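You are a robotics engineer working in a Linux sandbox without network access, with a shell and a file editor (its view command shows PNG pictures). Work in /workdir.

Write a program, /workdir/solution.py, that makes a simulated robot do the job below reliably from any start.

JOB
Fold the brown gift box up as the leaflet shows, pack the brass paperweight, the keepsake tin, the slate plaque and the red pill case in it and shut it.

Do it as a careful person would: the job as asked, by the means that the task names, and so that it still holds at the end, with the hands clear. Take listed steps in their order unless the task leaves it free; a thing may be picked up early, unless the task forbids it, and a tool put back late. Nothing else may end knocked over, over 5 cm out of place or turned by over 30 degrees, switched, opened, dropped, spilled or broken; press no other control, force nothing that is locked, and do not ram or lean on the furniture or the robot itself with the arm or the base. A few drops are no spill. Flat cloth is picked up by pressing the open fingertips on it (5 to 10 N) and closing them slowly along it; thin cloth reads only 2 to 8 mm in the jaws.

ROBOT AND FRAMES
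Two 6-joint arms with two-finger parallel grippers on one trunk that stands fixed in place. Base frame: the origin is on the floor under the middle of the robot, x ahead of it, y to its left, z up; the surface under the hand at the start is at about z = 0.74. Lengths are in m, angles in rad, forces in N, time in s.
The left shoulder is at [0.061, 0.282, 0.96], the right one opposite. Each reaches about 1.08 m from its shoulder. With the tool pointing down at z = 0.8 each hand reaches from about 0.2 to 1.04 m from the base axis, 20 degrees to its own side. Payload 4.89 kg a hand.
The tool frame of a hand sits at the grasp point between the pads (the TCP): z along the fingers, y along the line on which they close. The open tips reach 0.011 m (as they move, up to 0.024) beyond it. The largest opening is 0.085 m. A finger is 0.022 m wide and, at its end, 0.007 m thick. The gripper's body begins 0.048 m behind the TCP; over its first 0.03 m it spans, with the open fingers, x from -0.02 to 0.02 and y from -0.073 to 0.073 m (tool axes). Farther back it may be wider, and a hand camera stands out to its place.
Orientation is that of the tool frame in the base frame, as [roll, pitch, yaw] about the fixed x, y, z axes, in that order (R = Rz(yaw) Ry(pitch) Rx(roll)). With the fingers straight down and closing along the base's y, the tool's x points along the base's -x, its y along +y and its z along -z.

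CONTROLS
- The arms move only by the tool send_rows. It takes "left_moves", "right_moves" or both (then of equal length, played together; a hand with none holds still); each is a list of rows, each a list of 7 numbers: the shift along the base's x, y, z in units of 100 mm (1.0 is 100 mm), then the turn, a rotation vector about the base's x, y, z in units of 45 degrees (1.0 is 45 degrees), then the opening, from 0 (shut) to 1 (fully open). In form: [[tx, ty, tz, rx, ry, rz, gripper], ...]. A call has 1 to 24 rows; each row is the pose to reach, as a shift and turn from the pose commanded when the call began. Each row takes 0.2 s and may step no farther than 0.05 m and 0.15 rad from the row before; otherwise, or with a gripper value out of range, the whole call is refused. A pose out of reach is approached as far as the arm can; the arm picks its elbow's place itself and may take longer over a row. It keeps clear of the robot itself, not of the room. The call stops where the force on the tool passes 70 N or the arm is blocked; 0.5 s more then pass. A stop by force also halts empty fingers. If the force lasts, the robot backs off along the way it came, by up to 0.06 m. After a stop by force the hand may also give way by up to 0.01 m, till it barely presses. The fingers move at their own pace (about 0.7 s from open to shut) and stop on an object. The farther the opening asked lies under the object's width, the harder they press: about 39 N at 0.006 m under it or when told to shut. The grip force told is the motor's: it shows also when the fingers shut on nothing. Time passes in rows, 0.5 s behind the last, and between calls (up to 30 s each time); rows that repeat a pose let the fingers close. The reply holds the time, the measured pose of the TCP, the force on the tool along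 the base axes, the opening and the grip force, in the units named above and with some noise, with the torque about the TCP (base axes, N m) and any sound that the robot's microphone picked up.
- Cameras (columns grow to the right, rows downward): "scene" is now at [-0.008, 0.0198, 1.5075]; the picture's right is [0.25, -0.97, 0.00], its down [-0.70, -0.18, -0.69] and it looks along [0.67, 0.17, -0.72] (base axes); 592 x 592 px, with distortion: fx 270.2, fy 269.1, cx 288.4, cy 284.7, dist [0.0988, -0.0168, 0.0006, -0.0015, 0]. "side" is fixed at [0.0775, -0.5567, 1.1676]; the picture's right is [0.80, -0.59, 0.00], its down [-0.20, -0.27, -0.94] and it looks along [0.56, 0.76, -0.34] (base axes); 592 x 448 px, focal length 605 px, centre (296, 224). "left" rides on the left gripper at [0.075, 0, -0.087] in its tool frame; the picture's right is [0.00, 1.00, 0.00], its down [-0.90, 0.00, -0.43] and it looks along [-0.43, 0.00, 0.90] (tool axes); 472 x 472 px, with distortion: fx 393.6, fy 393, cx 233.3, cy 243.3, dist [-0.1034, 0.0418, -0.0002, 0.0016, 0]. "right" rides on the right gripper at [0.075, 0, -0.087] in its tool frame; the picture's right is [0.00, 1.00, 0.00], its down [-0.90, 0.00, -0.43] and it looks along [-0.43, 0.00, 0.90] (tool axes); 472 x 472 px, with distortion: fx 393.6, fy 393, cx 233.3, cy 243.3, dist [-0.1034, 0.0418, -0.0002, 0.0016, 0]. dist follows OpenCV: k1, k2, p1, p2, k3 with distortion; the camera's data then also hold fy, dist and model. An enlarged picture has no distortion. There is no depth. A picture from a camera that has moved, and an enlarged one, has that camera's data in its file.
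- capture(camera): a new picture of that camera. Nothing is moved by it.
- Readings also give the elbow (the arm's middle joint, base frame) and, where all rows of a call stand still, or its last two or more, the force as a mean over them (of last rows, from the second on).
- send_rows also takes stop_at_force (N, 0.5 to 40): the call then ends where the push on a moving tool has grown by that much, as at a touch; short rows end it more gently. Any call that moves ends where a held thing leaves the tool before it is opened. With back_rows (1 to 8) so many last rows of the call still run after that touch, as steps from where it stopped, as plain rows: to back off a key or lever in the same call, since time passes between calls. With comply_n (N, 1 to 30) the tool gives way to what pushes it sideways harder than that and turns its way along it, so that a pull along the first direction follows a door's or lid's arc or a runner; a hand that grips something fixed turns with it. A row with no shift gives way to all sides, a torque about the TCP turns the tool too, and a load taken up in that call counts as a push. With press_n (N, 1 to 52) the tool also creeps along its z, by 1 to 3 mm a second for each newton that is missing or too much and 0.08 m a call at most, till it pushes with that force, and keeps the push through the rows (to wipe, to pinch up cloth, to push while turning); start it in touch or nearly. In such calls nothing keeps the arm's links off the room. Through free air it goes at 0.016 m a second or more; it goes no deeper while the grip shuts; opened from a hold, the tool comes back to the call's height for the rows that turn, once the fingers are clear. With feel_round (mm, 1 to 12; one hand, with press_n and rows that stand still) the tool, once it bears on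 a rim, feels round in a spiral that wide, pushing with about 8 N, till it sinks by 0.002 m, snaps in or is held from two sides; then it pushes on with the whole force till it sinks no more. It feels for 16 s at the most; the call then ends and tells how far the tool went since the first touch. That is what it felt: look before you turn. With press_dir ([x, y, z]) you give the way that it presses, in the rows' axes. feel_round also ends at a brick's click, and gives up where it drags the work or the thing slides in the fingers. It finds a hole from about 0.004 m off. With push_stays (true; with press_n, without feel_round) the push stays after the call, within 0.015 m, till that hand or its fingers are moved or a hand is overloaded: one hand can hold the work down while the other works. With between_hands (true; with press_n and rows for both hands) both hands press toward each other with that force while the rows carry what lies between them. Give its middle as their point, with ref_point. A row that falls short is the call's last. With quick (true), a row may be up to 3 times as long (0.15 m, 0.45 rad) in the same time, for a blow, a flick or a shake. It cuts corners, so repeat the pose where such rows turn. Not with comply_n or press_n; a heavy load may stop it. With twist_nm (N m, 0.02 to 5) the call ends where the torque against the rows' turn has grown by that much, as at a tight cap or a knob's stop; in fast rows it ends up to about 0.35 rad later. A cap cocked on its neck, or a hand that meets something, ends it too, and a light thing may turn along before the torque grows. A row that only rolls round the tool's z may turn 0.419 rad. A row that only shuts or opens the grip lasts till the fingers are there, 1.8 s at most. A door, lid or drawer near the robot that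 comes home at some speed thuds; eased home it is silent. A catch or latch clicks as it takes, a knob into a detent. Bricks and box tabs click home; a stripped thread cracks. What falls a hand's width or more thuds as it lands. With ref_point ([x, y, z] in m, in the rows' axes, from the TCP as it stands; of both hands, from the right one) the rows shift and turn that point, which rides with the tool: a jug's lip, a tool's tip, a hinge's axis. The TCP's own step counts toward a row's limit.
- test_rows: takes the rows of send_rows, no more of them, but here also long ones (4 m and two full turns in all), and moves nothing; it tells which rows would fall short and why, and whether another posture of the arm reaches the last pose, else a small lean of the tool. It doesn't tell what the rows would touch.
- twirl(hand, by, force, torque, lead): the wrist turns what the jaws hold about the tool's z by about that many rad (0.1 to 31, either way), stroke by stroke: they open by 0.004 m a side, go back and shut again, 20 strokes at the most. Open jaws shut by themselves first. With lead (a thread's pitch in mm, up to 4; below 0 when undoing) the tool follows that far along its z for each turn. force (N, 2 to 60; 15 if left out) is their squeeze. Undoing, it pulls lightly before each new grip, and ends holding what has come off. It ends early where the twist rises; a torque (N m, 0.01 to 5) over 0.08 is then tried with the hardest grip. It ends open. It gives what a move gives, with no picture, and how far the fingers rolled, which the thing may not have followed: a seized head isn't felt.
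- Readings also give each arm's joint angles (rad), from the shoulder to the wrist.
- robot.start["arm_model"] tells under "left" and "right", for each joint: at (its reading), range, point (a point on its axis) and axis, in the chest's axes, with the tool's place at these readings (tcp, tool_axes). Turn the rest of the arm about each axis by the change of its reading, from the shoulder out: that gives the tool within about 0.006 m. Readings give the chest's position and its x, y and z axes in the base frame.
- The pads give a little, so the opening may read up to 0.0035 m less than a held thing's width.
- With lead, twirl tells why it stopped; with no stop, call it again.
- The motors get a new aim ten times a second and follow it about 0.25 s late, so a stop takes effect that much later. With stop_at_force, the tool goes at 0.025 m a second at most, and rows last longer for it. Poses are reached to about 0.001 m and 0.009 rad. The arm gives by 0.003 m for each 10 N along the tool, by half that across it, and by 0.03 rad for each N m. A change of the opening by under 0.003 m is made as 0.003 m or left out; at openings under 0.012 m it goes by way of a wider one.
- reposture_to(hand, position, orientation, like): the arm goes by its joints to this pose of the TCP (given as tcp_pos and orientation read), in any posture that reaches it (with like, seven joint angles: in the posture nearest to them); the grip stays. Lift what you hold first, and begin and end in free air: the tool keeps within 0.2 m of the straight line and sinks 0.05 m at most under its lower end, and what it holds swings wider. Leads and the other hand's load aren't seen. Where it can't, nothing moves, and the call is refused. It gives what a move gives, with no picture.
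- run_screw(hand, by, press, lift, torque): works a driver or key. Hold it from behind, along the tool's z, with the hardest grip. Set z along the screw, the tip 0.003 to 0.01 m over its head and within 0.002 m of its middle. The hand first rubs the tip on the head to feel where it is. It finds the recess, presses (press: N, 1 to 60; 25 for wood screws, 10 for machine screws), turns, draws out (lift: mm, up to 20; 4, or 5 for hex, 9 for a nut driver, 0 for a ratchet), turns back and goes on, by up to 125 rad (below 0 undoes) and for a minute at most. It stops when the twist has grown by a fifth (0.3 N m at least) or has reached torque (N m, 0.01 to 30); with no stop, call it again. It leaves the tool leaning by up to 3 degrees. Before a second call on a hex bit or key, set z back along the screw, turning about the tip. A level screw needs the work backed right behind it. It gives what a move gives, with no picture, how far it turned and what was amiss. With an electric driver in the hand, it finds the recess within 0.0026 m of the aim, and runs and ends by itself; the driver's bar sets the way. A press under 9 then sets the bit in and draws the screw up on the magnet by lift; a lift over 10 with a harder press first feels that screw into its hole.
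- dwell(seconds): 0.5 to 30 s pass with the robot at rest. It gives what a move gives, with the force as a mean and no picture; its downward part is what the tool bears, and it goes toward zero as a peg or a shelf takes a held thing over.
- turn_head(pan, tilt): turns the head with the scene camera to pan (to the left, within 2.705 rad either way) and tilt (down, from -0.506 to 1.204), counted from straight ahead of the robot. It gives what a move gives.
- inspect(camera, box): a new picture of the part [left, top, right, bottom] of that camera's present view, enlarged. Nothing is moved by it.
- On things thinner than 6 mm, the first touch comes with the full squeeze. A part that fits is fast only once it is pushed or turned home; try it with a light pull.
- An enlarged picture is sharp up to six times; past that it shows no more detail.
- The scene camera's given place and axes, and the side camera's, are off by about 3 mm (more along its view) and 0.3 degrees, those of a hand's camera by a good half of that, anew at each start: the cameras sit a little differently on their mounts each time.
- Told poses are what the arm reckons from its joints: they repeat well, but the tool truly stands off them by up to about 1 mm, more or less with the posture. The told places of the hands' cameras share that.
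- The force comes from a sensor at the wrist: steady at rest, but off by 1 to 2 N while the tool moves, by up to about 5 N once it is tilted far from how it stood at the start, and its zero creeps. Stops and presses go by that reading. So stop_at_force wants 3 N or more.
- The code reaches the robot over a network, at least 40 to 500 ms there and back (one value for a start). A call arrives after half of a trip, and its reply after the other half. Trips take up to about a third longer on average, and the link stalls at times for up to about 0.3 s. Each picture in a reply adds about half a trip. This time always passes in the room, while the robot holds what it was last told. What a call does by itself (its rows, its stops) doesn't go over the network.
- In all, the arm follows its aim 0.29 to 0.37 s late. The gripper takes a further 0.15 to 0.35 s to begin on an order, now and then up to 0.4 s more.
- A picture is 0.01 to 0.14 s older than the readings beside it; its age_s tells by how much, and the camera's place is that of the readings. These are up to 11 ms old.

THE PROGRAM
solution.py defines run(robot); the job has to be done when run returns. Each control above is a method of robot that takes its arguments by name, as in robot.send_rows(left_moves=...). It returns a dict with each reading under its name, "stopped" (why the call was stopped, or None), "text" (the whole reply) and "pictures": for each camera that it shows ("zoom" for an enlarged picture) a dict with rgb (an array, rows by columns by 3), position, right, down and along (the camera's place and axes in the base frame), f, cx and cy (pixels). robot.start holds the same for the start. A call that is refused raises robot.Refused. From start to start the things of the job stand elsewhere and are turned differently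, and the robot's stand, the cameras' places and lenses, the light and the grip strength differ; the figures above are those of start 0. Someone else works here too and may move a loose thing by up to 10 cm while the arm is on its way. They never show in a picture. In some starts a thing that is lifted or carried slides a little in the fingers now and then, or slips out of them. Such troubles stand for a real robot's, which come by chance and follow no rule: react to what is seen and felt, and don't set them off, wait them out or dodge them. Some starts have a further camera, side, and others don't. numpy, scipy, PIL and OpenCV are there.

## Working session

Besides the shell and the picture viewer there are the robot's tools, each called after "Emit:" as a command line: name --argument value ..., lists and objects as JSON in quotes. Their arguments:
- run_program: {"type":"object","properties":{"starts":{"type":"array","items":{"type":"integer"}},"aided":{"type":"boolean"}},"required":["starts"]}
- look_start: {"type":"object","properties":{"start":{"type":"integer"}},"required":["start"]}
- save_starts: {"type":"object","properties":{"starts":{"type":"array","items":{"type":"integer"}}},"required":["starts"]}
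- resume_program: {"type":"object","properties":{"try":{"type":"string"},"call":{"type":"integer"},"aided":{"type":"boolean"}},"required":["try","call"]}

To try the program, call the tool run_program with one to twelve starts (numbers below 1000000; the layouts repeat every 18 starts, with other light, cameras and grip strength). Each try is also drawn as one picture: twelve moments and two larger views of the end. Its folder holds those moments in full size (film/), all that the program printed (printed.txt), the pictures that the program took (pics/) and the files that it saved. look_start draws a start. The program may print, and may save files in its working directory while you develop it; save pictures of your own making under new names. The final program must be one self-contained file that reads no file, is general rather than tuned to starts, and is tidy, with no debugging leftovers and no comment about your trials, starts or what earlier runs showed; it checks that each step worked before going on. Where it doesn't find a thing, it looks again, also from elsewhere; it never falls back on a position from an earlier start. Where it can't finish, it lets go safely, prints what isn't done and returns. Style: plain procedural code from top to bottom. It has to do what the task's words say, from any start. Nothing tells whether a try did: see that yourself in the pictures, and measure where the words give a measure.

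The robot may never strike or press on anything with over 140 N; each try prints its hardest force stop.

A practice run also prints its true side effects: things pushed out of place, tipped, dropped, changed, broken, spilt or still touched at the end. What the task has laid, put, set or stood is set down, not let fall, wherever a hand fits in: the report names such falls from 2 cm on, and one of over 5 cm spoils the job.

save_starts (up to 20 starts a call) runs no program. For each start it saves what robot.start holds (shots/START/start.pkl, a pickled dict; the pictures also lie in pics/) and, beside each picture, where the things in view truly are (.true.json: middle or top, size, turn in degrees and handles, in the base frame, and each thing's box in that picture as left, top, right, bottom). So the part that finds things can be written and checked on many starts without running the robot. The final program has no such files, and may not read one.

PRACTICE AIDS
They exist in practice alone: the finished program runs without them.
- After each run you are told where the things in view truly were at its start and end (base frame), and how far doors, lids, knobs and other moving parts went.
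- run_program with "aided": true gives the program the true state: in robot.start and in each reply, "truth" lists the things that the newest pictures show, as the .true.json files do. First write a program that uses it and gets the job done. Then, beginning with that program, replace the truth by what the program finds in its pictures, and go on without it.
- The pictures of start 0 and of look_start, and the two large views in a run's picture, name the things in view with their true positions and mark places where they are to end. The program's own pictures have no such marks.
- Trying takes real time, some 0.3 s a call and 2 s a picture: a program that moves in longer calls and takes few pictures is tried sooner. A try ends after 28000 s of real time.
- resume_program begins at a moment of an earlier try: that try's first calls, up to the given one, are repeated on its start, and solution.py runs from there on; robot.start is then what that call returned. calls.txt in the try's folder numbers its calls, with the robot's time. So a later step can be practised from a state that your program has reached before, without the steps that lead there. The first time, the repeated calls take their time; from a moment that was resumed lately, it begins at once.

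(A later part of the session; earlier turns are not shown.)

Emit:
run_program --starts '[1,3,5,6,8]' --aided true

```text
start 1: the program ran to its end; ended at 302 s after 127 calls; force stops 0; side effects: none; picture: runs/037_start1/film.png
truly, at the start (base frame, m): brown gift box middle [0.608, 0.148, 0.741], turned 113.0 degrees; brass paperweight middle [0.668, -0.203, 0.748], turned 177.0 degrees; brown gift box inside top [0.606, 0.147, 0.743], turned 113.0 degrees; keepsake tin middle [0.557, -0.144, 0.749], turned -170.0 degrees; slate plaque middle [0.873, -0.203, 0.748], turned -42.0 degrees; red pill case middle [0.813, -0.005, 0.748], turned -47.0 degrees; brown gift box right front ear middle [0.657, 0.291, 0.741], turned to -0.0 degrees (shut 90.0, open 0.0); brown gift box right side middle [0.563, 0.251, 0.741], turned to -0.0 degrees (shut 90.0, open 0.0); gold star middle [0.538, -0.48, 0.77], turned -90.0 degrees; blue column middle [0.648, -0.46, 0.767], turned -90.0 degrees; brown gift box front wall middle [0.702, 0.188, 0.741], turned to -0.0 degrees (shut 90.0, open 0.0); brown gift box wall top middle [0.728, 0.2, 0.741], turned to -0.0 degrees (shut 90.0, open 0.0); brown gift box inner wall middle [0.754, 0.211, 0.741], turned to -0.0 degrees (shut 90.0, open 0.0); brown gift box right back ear middle [0.47, 0.21, 0.741], turned to 0.0 degrees (shut 90.0, open 0.0); silver collar middle [0.613, -0.52, 0.746], turned -90.0 degrees; brown gift box back wall middle [0.514, 0.107, 0.741], turned to -0.0 degrees (shut 90.0, open 0.0)
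truly, at the end (base frame, m): brown gift box middle [0.512, 0.071, 0.742], turned -90.0 degrees; brass paperweight middle [0.668, -0.203, 0.748], turned 177.0 degrees; brown gift box inside top [0.514, 0.071, 0.743], turned -90.0 degrees; keepsake tin middle [0.569, -0.211, 0.749], turned -170.0 degrees; slate plaque middle [0.873, -0.203, 0.748], turned -42.0 degrees; red pill case middle [0.769, -0.158, 0.748], turned -48.0 degrees; brown gift box left side middle [0.512, 0.162, 0.767], turned to 80.7 degrees (shut 90.0, open 0.0); brown gift box right side middle [0.512, -0.017, 0.767], turned to 85.9 degrees (shut 90.0, open 0.0); brown gift box right front ear middle [0.41, -0.024, 0.767], turned to -12.2 degrees (shut 90.0, open 0.0); brown gift box left front ear middle [0.437, 0.133, 0.771], turned to 85.8 degrees (shut 90.0, open 0.0); brown gift box right back ear middle [0.613, -0.023, 0.767], turned to -12.2 degrees (shut 90.0, open 0.0); brown gift box left back ear middle [0.588, 0.134, 0.771], turned to 85.0 degrees (shut 90.0, open 0.0); gold star middle [0.538, -0.48, 0.77], turned -90.0 degrees; blue column middle [0.648, -0.46, 0.767], turned -90.0 degrees; brown gift box left lid wing middle [0.714, 0.173, 0.742], turned to 0.1 degrees (shut 90.0, open 0.0); brown gift box front wall middle [0.41, 0.071, 0.742], turned to 0.0 degrees (shut 90.0, open 0.0)
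truly, parts that move: brown gift box right front ear turns from 90 (shut) to 0 (open) degrees: -0 at the start, -27.3 to 0.1 on the way, -12.2 at the end; brown gift box right side turns from 90 (shut) to 0 (open) degrees: -0 at the start, -0 to 146 on the way, 85.9 at the end; brown gift box front wall turns from 90 (shut) to 0 (open) degrees: -0 at the start, -0 to -0 on the way, 0 at the end; brown gift box wall top turns from 90 (shut) to 0 (open) degrees: -0 at the start, -0 to 0.1 on the way, 0.1 at the end; brown gift box inner wall turns from 90 (shut) to 0 (open) degrees: -0 at the start, -0 to -0 on the way, -0 at the end; brown gift box right back ear turns from 90 (shut) to 0 (open) degrees: 0 at the start, -27.3 to 0 on the way, -12.2 at the end; brown gift box back wall turns from 90 (shut) to 0 (open) degrees: -0 at the start, -0 to -0 on the way, 0 at the end; brown gift box right lid wing turns from 90 (shut) to 0 (open) degrees: 0 at the start, 0 to 0.1 on the way, 0.1 at the end
Not done: fold the left ears, fold the right ears, crease the inner wall, crease the front wall, lock the front wall, crease the back wall, bend the left wing, bend the right wing, bend the flap, set the body down, pack the gifts, shut the lid.

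start 3: the program ran to its end; ended at 1027 s after 445 calls; force stops 0; side effects: none; picture: runs/037_start3/film.png
truly, at the start (base frame, m): brown gift box middle [0.671, 0.169, 0.741], turned 116.0 degrees; brass paperweight middle [0.793, -0.126, 0.748], turned 146.0 degrees; brown gift box inside top [0.67, 0.169, 0.743], turned 116.0 degrees; keepsake tin middle [0.837, -0.003, 0.749], turned 65.0 degrees; slate plaque middle [0.697, -0.046, 0.748], turned 5.0 degrees; red pill case middle [0.668, -0.135, 0.748], turned 134.0 degrees; blue column middle [0.598, -0.36, 0.767], turned -90.0 degrees; brown gift box right front ear middle [0.714, 0.315, 0.741], turned to -0.0 degrees (shut 90.0, open 0.0); brown gift box right side middle [0.622, 0.27, 0.741], turned to -0.0 degrees (shut 90.0, open 0.0); wide foot ring middle [0.648, -0.415, 0.747], turned -90.0 degrees; gold star middle [0.488, -0.38, 0.77], turned -90.0 degrees; silver collar middle [0.563, -0.42, 0.746], turned -90.0 degrees; brown gift box right back ear middle [0.531, 0.225, 0.741], turned to 0.0 degrees (shut 90.0, open 0.0); brown gift box front wall middle [0.763, 0.214, 0.741], turned to -0.0 degrees (shut 90.0, open 0.0); brown gift box wall top middle [0.789, 0.227, 0.741], turned to -0.0 degrees (shut 90.0, open 0.0); award plinth middle [0.6, -0.515, 0.798], turned -90.0 degrees
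truly, at the end (base frame, m): brown gift box middle [0.388, 0.148, 0.741], turned -85.0 degrees; brass paperweight middle [0.418, 0.15, 0.751], turned -22.0 degrees; brown gift box inside top [0.39, 0.148, 0.743], turned -85.0 degrees; keepsake tin middle [0.444, 0.076, 0.777], turned 5.0 degrees; slate plaque middle [0.383, 0.199, 0.751], turned 4.0 degrees; red pill case middle [0.392, 0.089, 0.751], turned -174.0 degrees; brown gift box left lid wing middle [0.568, 0.259, 0.801], turned to 51.5 degrees (shut 90.0, open 0.0); brown gift box left back ear middle [0.459, 0.213, 0.767], turned to 84.9 degrees (shut 90.0, open 0.0); gold star middle [0.488, -0.38, 0.77], turned -90.0 degrees; brown gift box left side middle [0.381, 0.234, 0.767], turned to 90.2 degrees (shut 90.0, open 0.0); blue column middle [0.598, -0.36, 0.767], turned -90.0 degrees; brown gift box lid middle [0.579, 0.165, 0.786], turned to -1.9 degrees (shut 90.0, open 0.0); brown gift box lid flap middle [0.634, 0.17, 0.828], turned to 102.6 degrees (shut 90.0, open 0.0); brown gift box back wall middle [0.488, 0.157, 0.751], turned to 22.2 degrees (shut 90.0, open 0.0); silver collar middle [0.563, -0.42, 0.746], turned -90.0 degrees; brown gift box left front ear middle [0.31, 0.199, 0.767], turned to 89.6 degrees (shut 90.0, open 0.0)
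truly, parts that move: brown gift box right front ear turns from 90 (shut) to 0 (open) degrees: -0 at the start, -24.8 to 145.9 on the way, 89.6 at the end; brown gift box right side turns from 90 (shut) to 0 (open) degrees: -0 at the start, -0 to 145.1 on the way, 88.7 at the end; brown gift box right back ear turns from 90 (shut) to 0 (open) degrees: 0 at the start, -24.8 to 146.6 on the way, 80.7 at the end; brown gift box front wall turns from 90 (shut) to 0 (open) degrees: -0 at the start, -0 to 91.6 on the way, 89.5 at the end; brown gift box wall top turns from 90 (shut) to 0 (open) degrees: -0 at the start, -2.5 to 81.6 on the way, 80 at the end; brown gift box right lid wing turns from 90 (shut) to 0 (open) degrees: 0 at the start, 0 to 93.6 on the way, 51.2 at the end; brown gift box left back ear turns from 90 (shut) to 0 (open) degrees: 0 at the start, -27.9 to 144.9 on the way, 84.9 at the end; brown gift box left lid wing turns from 90 (shut) to 0 (open) degrees: 0 at the start, 0 to 94.2 on the way, 51.5 at the end
Not done: pack the gifts, shut the lid.

start 5: the program ran to its end; ended at 608 s after 276 calls; force stops 0; side effects: none; picture: runs/037_start5/film.png
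truly, at the start (base frame, m): brown gift box middle [0.594, 0.166, 0.741], turned 110.0 degrees; brass paperweight middle [0.632, -0.057, 0.748], turned 108.0 degrees; brown gift box inside top [0.593, 0.165, 0.743], turned 110.0 degrees; keepsake tin middle [0.715, -0.048, 0.749], turned -144.0 degrees; slate plaque middle [0.542, -0.07, 0.748], turned -64.0 degrees; red pill case middle [0.723, -0.151, 0.748], turned -179.0 degrees; brown gift box front wall middle [0.69, 0.201, 0.741], turned to -0.0 degrees (shut 90.0, open 0.0); brown gift box wall top middle [0.718, 0.211, 0.741], turned to -0.0 degrees (shut 90.0, open 0.0); brown gift box inner wall middle [0.744, 0.22, 0.741], turned to -0.0 degrees (shut 90.0, open 0.0); brown gift box right front ear middle [0.653, 0.306, 0.741], turned to -0.0 degrees (shut 90.0, open 0.0); brown gift box right side middle [0.556, 0.271, 0.741], turned to -0.0 degrees (shut 90.0, open 0.0); brown gift box left front ear middle [0.729, 0.096, 0.741], turned to -0.0 degrees (shut 90.0, open 0.0); brown gift box left side middle [0.633, 0.061, 0.741], turned to -0.0 degrees (shut 90.0, open 0.0); blue column middle [0.548, -0.46, 0.767], turned -90.0 degrees; brown gift box back wall middle [0.498, 0.131, 0.741], turned to -0.0 degrees (shut 90.0, open 0.0); brown gift box right back ear middle [0.46, 0.237, 0.741], turned to 0.0 degrees (shut 90.0, open 0.0)
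truly, at the end (base frame, m): brown gift box middle [0.53, -0.211, 0.748], turned -90.0 degrees; brass paperweight middle [0.656, -0.195, 0.748], turned 103.0 degrees; brown gift box inside top [0.532, -0.211, 0.749], turned -90.0 degrees; keepsake tin middle [0.892, -0.273, 0.749], turned -57.0 degrees; slate plaque middle [0.397, -0.2, 0.748], turned -107.0 degrees; red pill case middle [0.705, -0.156, 0.748], turned -179.0 degrees; brown gift box inner wall middle [0.41, -0.212, 0.797], turned to 69.4 degrees (shut 90.0, open 0.0); brown gift box right front ear middle [0.453, -0.273, 0.771], turned to 84.5 degrees (shut 90.0, open 0.0); brown gift box wall top middle [0.408, -0.212, 0.77], turned to 0.5 degrees (shut 90.0, open 0.0); brown gift box right side middle [0.529, -0.302, 0.773], turned to 80.4 degrees (shut 90.0, open 0.0); brown gift box left front ear middle [0.452, -0.152, 0.769], turned to 84.4 degrees (shut 90.0, open 0.0); brown gift box front wall middle [0.432, -0.211, 0.755], turned to 36.4 degrees (shut 90.0, open 0.0); brown gift box left side middle [0.528, -0.123, 0.773], turned to 86.3 degrees (shut 90.0, open 0.0); brown gift box right back ear middle [0.611, -0.275, 0.784], turned to 69.3 degrees (shut 90.0, open 0.0); brown gift box left back ear middle [0.607, -0.15, 0.781], turned to 76.8 degrees (shut 90.0, open 0.0); brown gift box back wall middle [0.632, -0.21, 0.758], turned to 3.9 degrees (shut 90.0, open 0.0)
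truly, parts that move: brown gift box front wall turns from 90 (shut) to 0 (open) degrees: -0 at the start, -0 to 89 on the way, 36.4 at the end; brown gift box wall top turns from 90 (shut) to 0 (open) degrees: -0 at the start, -7.7 to 15.2 on the way, 0.5 at the end; brown gift box inner wall turns from 90 (shut) to 0 (open) degrees: -0 at the start, -0 to 131.2 on the way, 69.4 at the end; brown gift box right front ear turns from 90 (shut) to 0 (open) degrees: -0 at the start, -26.9 to 145.4 on the way, 84.5 at the end; brown gift box right side turns from 90 (shut) to 0 (open) degrees: -0 at the start, -0 to 145.8 on the way, 80.4 at the end; brown gift box left front ear turns from 90 (shut) to 0 (open) degrees: -0 at the start, -27.9 to 144.7 on the way, 84.4 at the end; brown gift box left side turns from 90 (shut) to 0 (open) degrees: -0 at the start, -0 to 146.8 on the way, 86.3 at the end; brown gift box back wall turns from 90 (shut) to 0 (open) degrees: -0 at the start, -2.9 to 21.8 on the way, 3.9 at the end
lock_front: the box is not where or as it should be
lock_front: the box is not where or as it should be
lock_front: the box is not where or as it should be
Not done: lock the front wall, crease the back wall, bend the left wing, bend the right wing, bend the flap, set the body down, pack the gifts, shut the lid.

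start 6: the program ran to its end; ended at 294 s after 140 calls; force stops 0; side effects: none; picture: runs/037_start6/film.png
truly, at the start (base frame, m): brown gift box middle [0.656, 0.187, 0.741], turned 12.0 degrees; brass paperweight middle [0.608, -0.09, 0.748], turned -16.0 degrees; brown gift box inside top [0.656, 0.188, 0.743], turned 12.0 degrees; keepsake tin middle [0.499, -0.091, 0.749], turned -38.0 degrees; slate plaque middle [0.564, -0.179, 0.748], turned 74.0 degrees; red pill case middle [0.736, -0.256, 0.748], turned -38.0 degrees; brown gift box left side middle [0.547, 0.163, 0.741], turned to -0.0 degrees (shut 90.0, open 0.0); brown gift box left front ear middle [0.568, 0.063, 0.741], turned to -0.0 degrees (shut 90.0, open 0.0); brown gift box left back ear middle [0.525, 0.262, 0.741], turned to 0.0 degrees (shut 90.0, open 0.0); brown gift box front wall middle [0.678, 0.087, 0.741], turned to -0.0 degrees (shut 90.0, open 0.0); brown gift box wall top middle [0.684, 0.058, 0.741], turned to -0.0 degrees (shut 90.0, open 0.0); blue column middle [0.598, -0.46, 0.767], turned -90.0 degrees; brown gift box back wall middle [0.635, 0.286, 0.741], turned to -0.0 degrees (shut 90.0, open 0.0); brown gift box inner wall middle [0.69, 0.031, 0.741], turned to -0.0 degrees (shut 90.0, open 0.0); gold star middle [0.488, -0.48, 0.77], turned -90.0 degrees; brown gift box left lid wing middle [0.514, 0.363, 0.741], turned to 0.0 degrees (shut 90.0, open 0.0)
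truly, at the end (base frame, m): brown gift box middle [0.509, 0.07, 0.742], turned -89.0 degrees; brass paperweight middle [0.688, -0.148, 0.748], turned -16.0 degrees; brown gift box inside top [0.51, 0.07, 0.743], turned -89.0 degrees; keepsake tin middle [0.492, -0.214, 0.749], turned -37.0 degrees; slate plaque middle [0.579, -0.219, 0.748], turned 50.0 degrees; red pill case middle [0.736, -0.256, 0.748], turned -38.0 degrees; brown gift box left side middle [0.507, 0.162, 0.767], turned to 78.7 degrees (shut 90.0, open 0.0); brown gift box right side middle [0.51, -0.018, 0.767], turned to 85.9 degrees (shut 90.0, open 0.0); brown gift box right front ear middle [0.408, -0.026, 0.767], turned to -12.3 degrees (shut 90.0, open 0.0); brown gift box left front ear middle [0.432, 0.132, 0.772], turned to 85.9 degrees (shut 90.0, open 0.0); brown gift box right back ear middle [0.611, -0.023, 0.766], turned to -12.3 degrees (shut 90.0, open 0.0); brown gift box left back ear middle [0.583, 0.135, 0.772], turned to 85.0 degrees (shut 90.0, open 0.0); gold star middle [0.488, -0.48, 0.77], turned -90.0 degrees; blue column middle [0.598, -0.46, 0.767], turned -90.0 degrees; silver collar middle [0.563, -0.52, 0.746], turned -90.0 degrees; wheel guard middle [0.568, 0.685, 0.773], turned 0.0 degrees
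truly, parts that move: brown gift box left side turns from 90 (shut) to 0 (open) degrees: -0 at the start, -0 to 146.7 on the way, 78.7 at the end; brown gift box left front ear turns from 90 (shut) to 0 (open) degrees: -0 at the start, -27.9 to 144.1 on the way, 85.9 at the end; brown gift box left back ear turns from 90 (shut) to 0 (open) degrees: 0 at the start, -27.9 to 144.8 on the way, 85 at the end; brown gift box front wall turns from 90 (shut) to 0 (open) degrees: -0 at the start, -0 to -0 on the way, 0 at the end; brown gift box wall top turns from 90 (shut) to 0 (open) degrees: -0 at the start, -0 to 0.1 on the way, 0 at the end; brown gift box back wall turns from 90 (shut) to 0 (open) degrees: -0 at the start, -0 to -0 on the way, 0 at the end; brown gift box inner wall turns from 90 (shut) to 0 (open) degrees: -0 at the start, -0 to -0 on the way, -0 at the end; brown gift box left lid wing turns from 90 (shut) to 0 (open) degrees: 0 at the start, 0 to 0.2 on the way, 0.2 at the end
Not done: fold the left ears, fold the right ears, crease the inner wall, crease the front wall, lock the front wall, crease the back wall, bend the left wing, bend the right wing, bend the flap, set the body down, pack the gifts, shut the lid.

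start 8: the program ran to its end; ended at 448 s after 227 calls; force stops 0; side effects: none; picture: runs/037_start8/film.png
truly, at the start (base frame, m): brown gift box middle [0.667, 0.101, 0.741], turned 102.0 degrees; brass paperweight middle [0.746, -0.282, 0.748], turned -160.0 degrees; brown gift box inside top [0.665, 0.1, 0.743], turned 102.0 degrees; keepsake tin middle [0.709, -0.199, 0.749], turned -119.0 degrees; slate plaque middle [0.841, -0.053, 0.748], turned 3.0 degrees; red pill case middle [0.517, -0.178, 0.748], turned -81.0 degrees; brown gift box right back ear middle [0.544, 0.189, 0.741], turned to 0.0 degrees (shut 90.0, open 0.0); brown gift box back wall middle [0.567, 0.079, 0.741], turned to -0.0 degrees (shut 90.0, open 0.0); brown gift box right lid wing middle [0.448, 0.158, 0.741], turned to 0.0 degrees (shut 90.0, open 0.0); brown gift box lid middle [0.472, 0.059, 0.741], turned to 0.0 degrees (shut 90.0, open 0.0); brown gift box right side middle [0.644, 0.21, 0.741], turned to -0.0 degrees (shut 90.0, open 0.0); brown gift box left back ear middle [0.591, -0.03, 0.741], turned to 0.0 degrees (shut 90.0, open 0.0); brown gift box lid flap middle [0.382, 0.04, 0.741], turned to 0.0 degrees (shut 90.0, open 0.0); brown gift box left lid wing middle [0.49, -0.041, 0.741], turned to 0.0 degrees (shut 90.0, open 0.0); brown gift box right front ear middle [0.744, 0.231, 0.741], turned to -0.0 degrees (shut 90.0, open 0.0); brown gift box left side middle [0.69, -0.009, 0.741], turned to -0.0 degrees (shut 90.0, open 0.0)
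truly, at the end (base frame, m): brown gift box middle [0.517, 0.064, 0.742], turned -91.0 degrees; brass paperweight middle [0.746, -0.282, 0.748], turned -160.0 degrees; brown gift box inside top [0.519, 0.064, 0.743], turned -91.0 degrees; keepsake tin middle [0.709, -0.199, 0.749], turned -119.0 degrees; slate plaque middle [0.881, -0.105, 0.748], turned 4.0 degrees; red pill case middle [0.51, -0.231, 0.748], turned -82.0 degrees; brown gift box right side middle [0.515, -0.023, 0.767], turned to 89.2 degrees (shut 90.0, open 0.0); brown gift box left side middle [0.519, 0.151, 0.767], turned to 89.2 degrees (shut 90.0, open 0.0); brown gift box right front ear middle [0.442, 0.008, 0.767], turned to 89.6 degrees (shut 90.0, open 0.0); brown gift box left front ear middle [0.445, 0.123, 0.767], turned to 89.6 degrees (shut 90.0, open 0.0); brown gift box right back ear middle [0.592, 0.004, 0.767], turned to 84.5 degrees (shut 90.0, open 0.0); brown gift box left back ear middle [0.594, 0.12, 0.767], turned to 86.3 degrees (shut 90.0, open 0.0); brown gift box wall top middle [0.444, 0.066, 0.793], turned to 88.6 degrees (shut 90.0, open 0.0); wheel guard middle [0.618, 0.635, 0.773], turned 0.0 degrees; brown gift box inner wall middle [0.447, 0.066, 0.768], turned to 90.6 degrees (shut 90.0, open 0.0); brown gift box front wall middle [0.44, 0.066, 0.767], turned to 89.4 degrees (shut 90.0, open 0.0)
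truly, parts that move: brown gift box right back ear turns from 90 (shut) to 0 (open) degrees: 0 at the start, -27.9 to 145.6 on the way, 84.5 at the end; brown gift box back wall turns from 90 (shut) to 0 (open) degrees: -0 at the start, -1.2 to 0.1 on the way, -0 at the end; brown gift box right lid wing turns from 90 (shut) to 0 (open) degrees: 0 at the start, 0 to 0.1 on the way, 0.1 at the end; brown gift box lid turns from 90 (shut) to 0 (open) degrees: 0 at the start, 0 to 0 on the way, -0 at the end; brown gift box right side turns from 90 (shut) to 0 (open) degrees: -0 at the start, -0 to 146.2 on the way, 89.2 at the end; brown gift box left back ear turns from 90 (shut) to 0 (open) degrees: 0 at the start, -27.1 to 147.4 on the way, 86.3 at the end; brown gift box lid flap turns from 90 (shut) to 0 (open) degrees: 0 at the start, 0 to 0.1 on the way, 0.1 at the end; brown gift box left lid wing turns from 90 (shut) to 0 (open) degrees: 0 at the start, 0 to 0.2 on the way, 0.2 at the end
Not done: lock the front wall, crease the back wall, bend the left wing, bend the right wing, bend the flap, set the body down, pack the gifts, shut the lid.
```

```bash
cd /workdir; for s in 1 6 5 8 3; do echo "--- $s"; sed -n '/== fold_side (1/,$p' runs/037_start$s/log.txt | grep -E "fit#.*=.*\(|==|FAILED|EXC|!!" | cut -c1-170 | sed 's/moved.*a=/a=/' | head -60; done
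```

```text
--- 1
== fold_side (1,) #60
  fit#79 511.0,71.7,-90.1 a=0.77 err [ 0.5 -1. ] -0.1 RS=86(86.0)
== fold_side (-1,) #79
  fit#95 511.7,69.4,-90.2 a=0.77 err [ 0.2 -0.7] 0.1 LS=87(86.4)
== fold_ears (-1,) #95
  fit#107 511.0,71.4,-90.2 a=0.76 err [-0.6 -1.2] -0.2 lb=88(85.0) lf=8(85.0)
  FAILED
  fit#115 510.5,70.2,-89.8 a=0.79 err [ 1.  -1.7] 0.2 lb=82(85.0) lf=2(85.4)
  FAILED
  fit#123 511.0,70.2,-89.5 a=0.81 err [ 1.2 -1.2] 0.3 lb=82(85.0) lf=27(85.8)
  FAILED
--- 6
== fold_side (1,) #77
  fit#92 507.3,70.9,-89.3 a=0.79 err [-0.3 -1.1] 0.3 RS=87(86.0)
== fold_side (-1,) #92
  fit#108 507.3,68.9,-89.3 a=0.77 err [-0.3 -1.3] 0.3 LS=86(86.3)
== fold_ears (-1,) #108
  fit#120 509.5,70.9,-89.7 a=0.77 err [-1.1  0.7] -0.4 lb=96(85.0) lf=8(84.1)
  FAILED
  fit#128 509.3,71.1,-89.7 a=0.77 err [-0.9  0.7] -0.6 lb=96(85.0) lf=15(85.7)
  FAILED
  fit#136 509.0,71.4,-89.7 a=0.77 err [-1.2  0.4] -0.6 lb=94(85.0) lf=4(85.9)
  FAILED
--- 5
== fold_side (1,) #83
  fit#98 511.1,68.1,-89.7 a=0.79 err [ 0.5 -0.3] -0.1 RS=86(86.0)
== fold_side (-1,) #98
  fit#114 511.9,66.1,-89.6 a=0.76 err [-0.3  0.3] -0.1 LS=88(86.6)
== fold_ears (-1,) #114
  fit#126 507.6,69.4,-89.0 a=0.79 err [-2.2 -3.9] 0.1 lb=83(84.3) lf=1(85.0)
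  FAILED
  fit#134 507.6,70.1,-89.0 a=0.80 err [-2.8 -3.9] -0.0 lb=82(84.3) lf=72(85.4)
== fold_ears (1,) #135
  fit#150 507.4,65.6,-89.1 a=0.77 err [ 1.9 -5.1] -0.1 rb=80(85.8) rf=18(85.0)
  FAILED
  fit#158 507.9,65.9,-89.0 a=0.77 err [ 1.8 -4.6] 0.1 rb=78(85.8) rf=37(86.2)
  FAILED
  fit#166 507.1,65.6,-88.9 a=0.77 err [ 2.1 -5.3] 0.2 rb=74(85.8) rf=40(86.8)
== curl_front  #167
  fit#180 517.6,67.9,-88.3 a=0.88 err [0.5 0. ] -0.1 I=120(73.7)
== lift_front  #180
  fit#188 515.9,67.9,-88.7 a=0.87 err [0.3 0.3] -0.3 F=37(36.5)
== lock_front  #188
  EXC RuntimeError('the box is not where or as it should be')
  EXC RuntimeError('the box is not where or as it should be')
  EXC RuntimeError('the box is not where or as it should be')
--- 8
== fold_side (1,) #55
  fit#74 516.0,68.9,-90.6 a=0.79 err [-1.3 -1.6] -0.2 RS=87(86.0)
== fold_side (-1,) #74
  fit#98 516.2,66.9,-90.6 a=0.78 err [-1.3 -1.4] -0.2 LS=82(85.9)
== fold_ears (-1,) #98
  fit#110 519.5,65.4,-90.5 a=0.77 err [1.4 1.7] -0.5 lb=96(86.5) lf=88(85.4)
== fold_ears (1,) #111
  fit#126 517.0,65.4,-90.3 a=0.78 err [ 1.4 -1.2] -0.3 rb=80(84.8) rf=45(83.9)
== curl_front  #127
  fit#140 520.0,68.7,-89.8 a=0.90 err [-1.5 -1.6] -0.0 I=136(73.3)
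== lift_front  #140
  fit#148 518.7,68.7,-90.1 a=0.90 err [-1.9 -1.7] -0.3 F=36(36.2)
== lock_front  #148
#151 t331 lock_front:5 T=1 I=74 g0/43 L-0,2,2 R2,-1,1 !!stopped in row 1 (right hand): the held thing left the tool; the commanded pose is now the 
#156 t339 lock_front:8 F=90 T=9 I=131 RS=87 LS=87 @527,67,-89 g0/21 R0,1,4 !!stopped in row 2 (right hand): the held thing left the tool; the commanded pose is now the 
  FAILED
  FAILED
  FAILED
--- 3
== fold_side (1,) #79
  fit#98 514.4,71.6,-90.3 a=0.79 err [ 1.  -1.2] 0.0 RS=86(85.6)
== fold_side (-1,) #98
  fit#114 514.9,69.1,-90.2 a=0.78 err [ 0.7 -1.3] -0.2 LS=87(86.6)
== fold_ears (-1,) #114
  fit#126 513.4,69.1,-89.6 a=0.83 err [ 2.1 -2.7] 0.4 lb=84(85.2) lf=0(84.4)
  FAILED
  fit#134 513.1,69.6,-89.6 a=0.83 err [ 1.8 -2.9] 0.3 lb=86(85.2) lf=90(84.4)
== fold_ears (1,) #135
  fit#150 516.9,70.1,-89.7 a=0.69 err [1.3 0.7] 0.1 rb=82(86.4) rf=0(85.6)
  FAILED
  fit#158 518.4,69.4,-89.7 a=0.68 err [2. 2.] -0.1 rb=94(86.4) rf=92(86.8)
== curl_front  #159
  fit#172 518.6,70.4,-89.4 a=0.89 err [ 1.4 -0.6] -0.1 I=136(75.0)
== lift_front  #172
  fit#180 517.6,70.4,-89.7 a=0.88 err [ 1.2 -0.2] -0.0 F=36(36.5)
== lock_front  #180
== crease_back  #203
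  fit#206 469.2,58.2,-90.1 a=0.92 err [ 0.5 -0.9] -0.2 B=0(-0.0)
  fit#215 470.0,57.8,-90.1 a=0.91 err [ 1.5 -0.6] 0.1 B=36(36.2)
== fold_wing (-1,) #215
  fit#216 470.2,58.2,-90.1 a=0.91 err [ 1.  -0.4] 0.1 B=36(36.2)
  fit#228 469.5,56.2,-90.1 a=0.91 err [ 1.  -1.1] 0.1 lw=54(51.9)
== fold_wing (1,) #228
  fit#232 469.8,56.8,-90.1 a=0.81 err [ 0.5 -0.9] 0.1 B=36(35.9)
  fit#252 469.5,57.2,-89.7 a=0.80 err [ 0.7 -1.3] -0.0 rw=53(51.3)
== fold_flap  #252
  fit#253 469.5,57.2,-89.7 a=0.80 err [ 0.7 -1.3] -0.0 B=36(35.6)
  fit#271 465.8,58.0,-90.3 a=0.80 err [ 0.6 -2.7] 0.0 FL=102(102.7)
== lower_body  #271
  fit#276 466.2,58.0,-90.3 a=0.93 err [ 0.7 -1.1] -0.3 B=36(None) B=0(None)
== pack  #276
  fit#279 465.8,57.8,-90.3 a=0.93 err [ 1.  -1.7] -0.3 B=36(None)
#286 t676 carry:9 g85/66 !!stopped in row 1 (right hand): the force on the tool changed by as much as was asked; the  
#295 t694 carry:9 B=17 tilt17 g85/41 !!stopped in row 1 (right hand): the force on the tool changed by as much as was asked; the  
#304 t713 carry:9 B=24 @385,126,-84 tilt41 g85/49 !!stopped in row 1 (right hand): the force on the tool changed by as much as was asked; the  
  fit#321 386.0,147.2,-85.1 a=0.93 err [ 0.5 -2.3] -0.1 B=21(None)
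#328 t771 carry:9 g85/41 R0,1,-2 !!stopped in row 1 (right hand): the force on the tool changed by as much as was asked; the  
#334 t782 pick_up:16 g85/67 !!stopped in row 1 (right hand): the force on the tool changed by as much as was asked; the  
  fit#353 385.5,147.2,-85.1 a=0.92 err [ 0.4 -2.8] -0.1 B=21(None)
#357 t838 pick_up:16 g85/67 R1,-0,2 !!stopped in row 1 (right hand): the force on the tool changed by as much as was asked; the  
  fit#379 385.8,147.2,-85.1 a=0.92 err [ 0.4 -2.6] -0.1 B=21(None)
#386 t901 carry:9 g85/50 !!stopped in row 1 (right hand): the force on the tool changed by as much as was asked; the  
  fit#406 385.8,147.2,-85.0 a=0.92 err [ 0.4 -2.6] -0.0 B=21(None)
  FAILED
  fit#424 386.2,147.2,-85.0 a=0.93 err [ 0.5 -2.1] -0.0 B=20(None)
  FAILED
  fit#442 386.0,147.2,-85.0 a=0.93 err [ 0.5 -2.3] -0.0 B=21(None)
  FAILED
```

```bash
cd /workdir; for s in 5 8 3; do echo "--- $s"; sed -n '/== curl_front/,/== crease_back/p' runs/037_start$s/log.txt | cut -c1-150 | sed 's/moved.*a=/a=/' | head -62; done
```

```text
--- 5
== curl_front  #167
  fit#168 512.6,67.4,-89.1 a=0.89 err [0.4 0.2] 0.0
#169 t426 nudge_up:3 L-0,-2,31 
#170 t427 nudge_up:5 L-0,-2,30 
#171 t428 nudge_up:7 @516,69,-88 L-4,2,31 R3,-13,2 
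#172 t430 nudge_up:8 T=15 I=24 @517,69,-88 L-4,6,29 R3,-17,8 
#173 t431 nudge_up:10 T=1 I=7 L-4,5,30 
#174 t432 nudge_up:13 L-4,5,29 
#175 t435 push_up:2 F=6 T=14 I=66 L-3,7,29 R-0,-3,1 
#176 t437 overbend:4 F=3 I=130 L-3,6,30 R0,-4,1 
#177 t440 overbend:5 T=12 L-3,7,29 R0,-3,1 
#178 t443 overbend:6 F=1 T=3 I=74 L-3,6,29 
#179 t446 park:5 L-3,5,30 
  fit#180 517.6,67.9,-88.3 a=0.88 err [0.5 0. ] -0.1 I=120(73.7)
== lift_front  #180
#181 t450 lift_front:8 L-2,5,30 
#182 t452 lift_front:9 L-3,5,30 
#183 t454 lift_front:10 F=79 T=-0 I=30 L-2,2,32 R1,-2,-10 
#184 t456 lift_front:11 F=39 I=64 @516,68,-89 L-2,1,32 
#185 t458 lift_front:12 F=36 I=67 L-2,1,31 
#186 t459 lift_front:13 L-2,2,31 
#187 t462 park:5 L-3,1,32 
  fit#188 515.9,67.9,-88.7 a=0.87 err [0.3 0.3] -0.3 F=37(36.5)
== lock_front  #188
#189 t466 lock_front:3 g0/85 L-2,1,32 
#190 t467 lock_front:4 F=89 rf=89 lf=89 g0/86 L-2,5,31 R2,-8,-7 
#191 t469 lock_front:5 F=77 T=-8 I=81 rf=87 lf=86 g0/60 L-2,2,30 R1,-6,-0 
#192 t471 lock_front:8 F=73 I=101 g0/54 L-2,2,30 R2,-6,-1 
#193 t473 lock_front:8 F=76 T=-3 I=103 rf=90 g0/53 L-2,2,30 R2,2,3 
#194 t474 lock_front:8 T=1 I=101 g0/53 L-2,2,31 R4,2,13 
#195 t475 lock_front:8 RS=81 g0/53 L-2,2,31 R1,13,15 
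#196 t477 lock_front:8 F=68 T=5 I=104 RS=83 LS=83 rf=86 g0/53 L-1,1,31 R-0,6,12 
#197 t478 lock_front:9 I=107 g0/53 L-1,1,31 R-0,-0,12 
#198 t480 lock_front:10 I=111 RS=87 LS=87 g0/56 L-1,0,31 R-2,4,7 
#199 t482 lock_front:12 rf=88 g0/56 R0,0,5 
#200 t484 lock_front:15 T=3 I=113 g0/56 L-1,-1,9 R1,1,5 
#201 t485 lock_front:15 g0/56 L-2,-2,16 R0,1,4 
#202 t486 lock_front:15 g0/55 L-2,-1,24 R1,2,4 
#203 t487 lock_front:15 I=116 g0/54 L-2,-2,29 R0,3,2 
#204 t488 lock_front:15 RS=90 LS=90 @515,67,-89 g0/54 L-2,-2,37 R-0,3,1 
#205 t490 lock_front:15 lf=88 g0/54 L-2,-2,43 R-0,3,1 
#206 t491 lock_front:15 g0/54 L-2,-1,50 R-0,3,1 
#207 t492 lock_front:15 g0/54 L-3,-2,58 R-0,4,1 
#208 t493 lock_front:15 F=70 g0/54 L-0,-1,66 R-0,4,0 
#209 t495 lock_front:19 F=68 @513,65,-89 g0/54 
#210 t497 lock_front:23 g0/54 
#211 t500 park:5 F=39 T=0 I=118 B=2 RS=86 LS=87 rf=85 lf=85 @528,-207,-90 tilt31 
  fit#212 674.1,-115.4,-79.7 a=0.27 err [-64.2 159.6] 10.3
  EXC RuntimeError('the box is not where or as it should be')
#213 t503 let_go:5 I=70 B=-0 @533,-202,-92 tilt0 heard: thud 
#214 t504 let_go:6 tilt3 
#215 t508 take_hold:3 
#216 t510 take_hold:6 L-0,-3,19 
#217 t513 lock_front:3 B=4 @535,-200,-92 tilt11 g0/86 L-0,-4,20 R1,-1,2 
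#218 t514 lock_front:4 B=-1 @550,-199,-90 tilt2 g0/85 L-3,-3,19 
#219 t516 lock_front:5 g0/41 L-3,-3,19 
#220 t518 lock_front:8 g0/33 L-3,-3,19 
#221 t519 lock_front:8 lb=90 @550,-202,-88 g0/26 L-3,-3,19 
#222 t521 lock_front:8 lb=96 g0/22 L-3,-3,19 
#223 t522 lock_front:8 lb=106 g0/16 L-3,-3,19 
#224 t524 lock_front:8 B=1 @547,-204,-88 tilt5 g0/13 L-3,-3,19 R2,2,1 
#225 t526 lock_front:9 lb=76 @521,-197,-93 g0/3 L-3,-3,19 R1,1,3 
--- 8
== curl_front  #127
  fit#128 517.0,68.2,-90.3 a=0.90 err [-1.4 -1.2] -0.3
#129 t291 nudge_up:3 L-1,-1,30 
#130 t292 nudge_up:5 L-1,-1,30 
#131 t293 nudge_up:7 @520,67,-90 L-1,3,30 R3,-16,3 
#132 t295 nudge_up:8 T=13 I=28 L-1,6,28 R4,-19,11 
#133 t296 nudge_up:10 T=-0 I=9 L-1,6,29 
#134 t297 nudge_up:13 L-1,5,29 
#135 t300 push_up:2 F=8 T=14 I=65 @522,67,-90 L-1,7,28 R0,-3,1 
#136 t302 overbend:4 F=4 T=11 I=131 L-1,7,28 R1,-4,2 
#137 t305 overbend:5 L-1,7,28 R1,-3,2 
#138 t307 overbend:6 F=1 T=1 I=73 L-1,7,28 
#139 t310 park:5 L-1,6,29 
  fit#140 520.0,68.7,-89.8 a=0.90 err [-1.5 -1.6] -0.0 I=136(73.3)
== lift_front  #140
#141 t313 lift_front:8 L-0,6,29 
#142 t315 lift_front:9 L-1,5,29 R1,3,0 
#143 t317 lift_front:10 F=78 T=-1 I=33 rf=87 L-0,3,29 R1,-4,-4 
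#144 t319 lift_front:11 F=37 I=68 rf=84 L-1,4,29 
#145 t321 lift_front:12 L-1,3,29 
#146 t322 lift_front:13 L-0,3,29 
#147 t324 park:5 L-1,3,30 
  fit#148 518.7,68.7,-90.1 a=0.90 err [-1.9 -1.7] -0.3 F=36(36.2)
== lock_front  #148
#149 t327 lock_front:3 g0/85 L-0,3,29 
#150 t329 lock_front:4 F=88 rf=89 lf=89 g0/86 L0,5,29 R2,-6,-4 
#151 t331 lock_front:5 T=1 I=74 g0/43 L-0,2,2 R2,-1,1 !!stopped in row 1 (right hand): the held thing left the tool; the commanded pose is now the 
#152 t332 lock_front:5 F=80 rf=87 @528,67,-88 g0/43 L-0,6,29 
#153 t333 lock_front:5 g0/43 L-1,7,28 R2,-1,2 
#154 t335 lock_front:8 F=82 T=3 I=90 g0/33 L-1,7,29 
#155 t337 lock_front:8 I=103 rf=90 g0/29 L-1,6,29 R4,5,15 
#156 t339 lock_front:8 F=90 T=9 I=131 RS=87 LS=87 @527,67,-89 g0/21 R0,1,4 !!stopped in row 2 (right hand): the held thing left the tool; the commande
#157 t340 lock_front:8 g0/21 L-1,2,31 R0,2,4 
#158 t341 lock_front:8 I=134 g0/22 L-1,1,31 R-1,10,4 
#159 t343 lock_front:8 T=24 g0/18 L-1,1,31 R0,12,14 
#160 t344 lock_front:8 T=48 I=125 g0/14 L-0,-1,31 R0,16,12 
#161 t345 lock_front:9 T=58 I=121 @525,67,-89 g0/9 L0,-1,31 R-2,16,15 
#162 t346 lock_front:10 g0/9 L0,-1,31 R2,11,31 
#163 t348 lock_front:12 T=60 I=119 g0/9 R4,7,32 
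#164 t350 lock_front:15 g0/9 L-1,1,11 R4,6,31 
#165 t351 lock_front:15 g0/9 L0,-0,17 R3,6,31 
#166 t352 lock_front:15 g0/9 L-1,-1,25 R3,7,30 
#167 t353 lock_front:15 T=63 I=117 g0/9 L1,-1,32 R3,7,29 
#168 t354 lock_front:15 T=65 I=114 g0/9 L-2,-1,40 R3,7,29 
#169 t355 lock_front:15 T=68 I=112 g0/9 L1,-1,45 R2,7,28 
#170 t356 lock_front:15 T=73 I=107 g0/10 L1,-1,52 R3,6,27 
#171 t357 lock_front:15 T=79 I=101 g0/10 L1,-2,61 R1,8,25 
#172 t358 lock_front:19 @523,66,-90 g0/10 R1,4,15 heard: click, click 
#173 t361 lock_front:23 @520,65,-91 g0/30 
#174 t364 park:5 
  fit#175 518.2,67.2,-90.9 a=0.94 err [-1.8 -1.7] -0.2
  FAILED
#176 t367 take_hold:3 
#177 t369 take_hold:6 L-1,-2,30 
#178 t372 lock_front:3 g0/85 L-1,-2,30 
#179 t374 lock_front:4 g0/85 L-2,-2,31 
#180 t376 lock_front:5 g0/42 L-1,-2,30 
#181 t377 lock_front:8 g0/32 L-1,-2,30 
#182 t379 lock_front:8 g0/26 L-1,-2,30 
#183 t381 lock_front:8 g0/21 L-1,-2,30 
#184 t382 lock_front:8 g0/16 L-1,-2,30 
#185 t384 lock_front:8 g0/12 L-1,-1,30 R2,6,4 
--- 3
== curl_front  #159
  fit#160 515.9,69.9,-89.7 a=0.89 err [ 1.5 -0.5] -0.1
#161 t415 nudge_up:3 L1,0,31 
#162 t416 nudge_up:5 L1,0,30 
#163 t417 nudge_up:7 @518,72,-89 L2,6,28 R2,-16,3 
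#164 t419 nudge_up:8 T=12 I=31 L-0,9,27 R4,-19,12 
#165 t421 nudge_up:10 T=-0 I=11 L-0,8,28 
#166 t422 nudge_up:13 L0,7,28 
#167 t425 push_up:2 F=8 T=14 I=68 @520,72,-89 L0,8,28 
#168 t427 overbend:4 F=4 T=11 I=132 L0,7,28 R-0,-3,1 
#169 t430 overbend:5 L-0,8,28 R-0,-2,1 
#170 t433 overbend:6 F=1 T=1 I=75 L-0,8,27 
#171 t436 park:5 L-0,6,28 
  fit#172 518.6,70.4,-89.4 a=0.89 err [ 1.4 -0.6] -0.1 I=136(75.0)
== lift_front  #172
#173 t440 lift_front:8 L1,6,28 
#174 t442 lift_front:9 L0,6,28 
#175 t444 lift_front:10 F=79 T=-2 I=32 lf=87 L0,4,29 R1,-1,-9 
#176 t446 lift_front:11 F=39 I=65 lf=84 @518,72,-90 L-0,3,29 R-1,3,-3 
#177 t448 lift_front:12 F=36 I=69 L-1,3,29 
#178 t449 lift_front:13 L-1,4,29 
#179 t452 park:5 L-1,3,28 
  fit#180 517.6,70.4,-89.7 a=0.88 err [ 1.2 -0.2] -0.0 F=36(36.5)
== lock_front  #180
#181 t456 lock_front:3 g0/85 L0,3,29 
#182 t458 lock_front:4 F=89 rf=89 lf=89 g0/86 L1,6,28 R1,-7,-5 
#183 t460 lock_front:5 g0/44 L-1,5,29 R1,-7,-0 
#184 t461 lock_front:8 F=92 T=2 I=83 LS=80 rf=97 lf=98 g0/32 L-1,4,30 R1,-3,1 
#185 t463 lock_front:8 I=99 rf=91 lf=90 g0/30 L-1,5,29 R4,-1,13 
#186 t465 lock_front:8 T=7 I=107 RS=81 g0/28 L-0,5,29 R4,1,24 
#187 t466 lock_front:8 T=12 I=111 LS=82 g0/26 L-0,5,29 R6,4,34 
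#188 t468 lock_front:8 F=89 T=27 I=113 RS=84 LS=84 g0/23 L-1,5,29 R6,6,36 
#189 t470 lock_front:9 T=42 I=115 g0/18 L-1,5,29 R4,4,30 
#190 t472 lock_front:10 T=59 I=120 RS=88 LS=88 g0/9 L-0,5,29 R0,-3,20 
#191 t475 lock_front:12 g0/9 R1,-3,20 
#192 t476 lock_front:15 g0/9 L-1,1,13 R0,-3,20 
#193 t478 lock_front:15 T=62 I=118 g0/9 L-1,-1,21 R0,-3,19 
#194 t479 lock_front:15 T=71 I=109 g0/10 L-1,1,25 R-0,-2,16 
#195 t480 lock_front:15 T=75 I=106 g0/10 L-1,4,31 R-0,-2,16 
#196 t481 lock_front:15 T=77 I=104 g0/10 L2,3,38 R-1,-2,16 
#197 t483 lock_front:15 T=80 I=100 g0/10 L2,2,43 R-1,-1,14 heard: click, click 
#198 t484 lock_front:15 g0/10 L2,3,51 R-1,-2,14 
#199 t486 lock_front:19 @518,70,-89 g0/10 
#200 t488 lock_front:22 @470,59,-90 g0/10 
#201 t490 lock_front:23 g0/30 
#202 t493 park:5 
  fit#203 469.5,58.0,-90.1 a=0.92 err [ 0.7 -0.5] -0.1
== crease_back  #203
```

```bash
cd /workdir; grep -l push_stays runs/*/solution.py | tr '\n' ' '; echo; grep -h -B1 -A1 push_stays runs/0{03,04,05,06,07,08}*/solution.py | head -30; sed -n '/== pack/,/fit#321/p' runs/037_start3/log.txt | cut -c1-150 | sed 's/moved.*a=/a=/'; sed -n '/== lower_body/,/== pack/p' runs/037_start3/log.txt | cut -c1-150;  sed -n '/#185/,/#200/p' runs/037_start8/log.txt | cut -c1-120
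```

```text
== pack  #276
#277 t657 stand_back:2 
  gift#278 case 0.84 [ 691. -176.] err [-1.5  0.6] 4.0 z8
  gift#278 paperweight 0.93 [ 785. -143.] err [-2.   0.2] 0.0 z8
  gift#278 tin 0.96 [873. -91.] err [-2.2  1.1] -0.0 z9
  gift#278 plaque 0.72 [ 606. -213.] err [-0.4  2.3] 2.0 z8
  fit#279 465.8,57.8,-90.3 a=0.93 err [ 1.  -1.7] -0.3 B=36(None)
#280 t664 pick_up:6 g85/82 
  gift#281 case 0.88 [ 693. -178.] err [-0.4 -0.5] 0.0 z8
#282 t666 pick_up:15 g85/82 
#283 t668 pick_up:16 g85/82 
#284 t670 pick_up:18 g85/66 
#285 t674 carry:7 g85/66 
#286 t676 carry:9 g85/66 !!stopped in row 1 (right hand): the force on the tool changed by as much as was asked; the  
#287 t677 release:1 
#288 t679 release:2 
#289 t682 pick_up:6 g85/58 
  gift#290 paperweight 0.91 [ 786. -142.] err [-0.7  0.6] 0.0 z8
#291 t684 pick_up:15 g85/58 
#292 t686 pick_up:16 g85/58 
#293 t688 pick_up:18 g85/41 
#294 t692 carry:7 B=28 @368,115,-68 g85/41 
#295 t694 carry:9 B=17 tilt17 g85/41 !!stopped in row 1 (right hand): the force on the tool changed by as much as was asked; the  
#296 t696 release:1 B=15 tilt7 
#297 t698 release:2 tilt0 
#298 t701 pick_up:6 g85/67 
  gift#299 tin 0.94 [874. -91.] err [-1.3  0.7] -0.0 z9
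#300 t703 pick_up:15 g85/67 
#301 t705 pick_up:16 g85/67 
#302 t707 pick_up:18 g85/49 
#303 t711 carry:7 B=20 @388,128,-85 tilt36 g85/49 
#304 t713 carry:9 B=24 @385,126,-84 tilt41 g85/49 !!stopped in row 1 (right hand): the force on the tool changed by as much as was asked; the  
#305 t715 release:1 rb=81 @388,148,-85 tilt0 
#306 t716 release:2 
#307 t720 stand_back:2 
  gift#308 case 0.82 [392.  87.] err [-0.1 -2.3] 0.0 z11
  gift#308 paperweight 0.93 [493.  39.] err [-2.6 -1.9] -0.0 z8
  gift#308 tin 0.54 [ 584. -209.] err [ 140.4 -285.1] -0.0 z37
  gift#308 plaque 0.42 [465.  72.] err [-141.1  287.2] -58.0 z8
#309 t726 find_gifts:11 
  gift#310 plaque 0.46 [916. 102.] err [310.4 316.9] 86.0 z8
#311 t730 stand_back:2 
#312 t733 find_gifts:11 
  gift#313 plaque 0.45 [678. 102.] err [ 71.5 317.3] 86.0 z8
#314 t737 stand_back:2 
#315 t740 find_gifts:11 
  gift#316 plaque 0.47 [448.  88.] err [-158.5  302.6] -10.0 z8
#317 t745 stand_back:2 
#318 t748 find_gifts:11 
  gift#319 plaque 0.66 [ 603. -173.] err [-3.2 41.9] 2.0 z8
#320 t753 stand_back:2 
  fit#321 386.0,147.2,-85.1 a=0.93 err [ 0.5 -2.3] -0.1 B=21(None)
== lower_body  #271
#272 t642 park:5 
#273 t645 lower_body:6 tilt28 
#274 t650 lower_body:7 tilt0 
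#275 t654 park:5 
  fit#276 466.2,58.0,-90.3 moved [0.5 0.  0. ] a=0.93 err [ 0.7 -1.1] -0.3 B=36(None) B=0(None)
== pack  #276
#185 t384 lock_front:8 g0/12 L-1,-1,30 R2,6,4 
#186 t386 lock_front:9 g0/10 L-1,-1,30 R2,4,6 
#187 t387 lock_front:10 g0/10 L-1,-1,30 R5,1,23 
#188 t389 lock_front:12 g0/10 R6,0,23 
#189 t391 lock_front:15 g0/10 L-1,1,11 R5,0,22 
#190 t392 lock_front:15 g0/10 L-1,1,17 R4,0,23 
#191 t393 lock_front:15 g0/10 L-2,1,25 R4,1,23 
#192 t394 lock_front:15 g0/10 L-2,2,32 R4,1,22 
#193 t394 lock_front:15 g0/10 L1,1,40 R4,1,23 
#194 t396 lock_front:15 T=82 I=98 g0/10 L-3,1,45 R5,1,21 
#195 t396 lock_front:15 T=84 g0/10 L0,-0,53 R3,2,20 
#196 t398 lock_front:15 T=87 I=94 LS=89 g0/10 L0,1,60 R3,2,20 
#197 t399 lock_front:19 g0/10 R1,0,7 
#198 t402 lock_front:23 @518,65,-91 g0/30 
#199 t404 park:5 
  fit#200 516.2,66.7,-91.2 moved [-2.  -0.5 -0.4] a=0.93 err [-1.9 -2.2] -0.2
```

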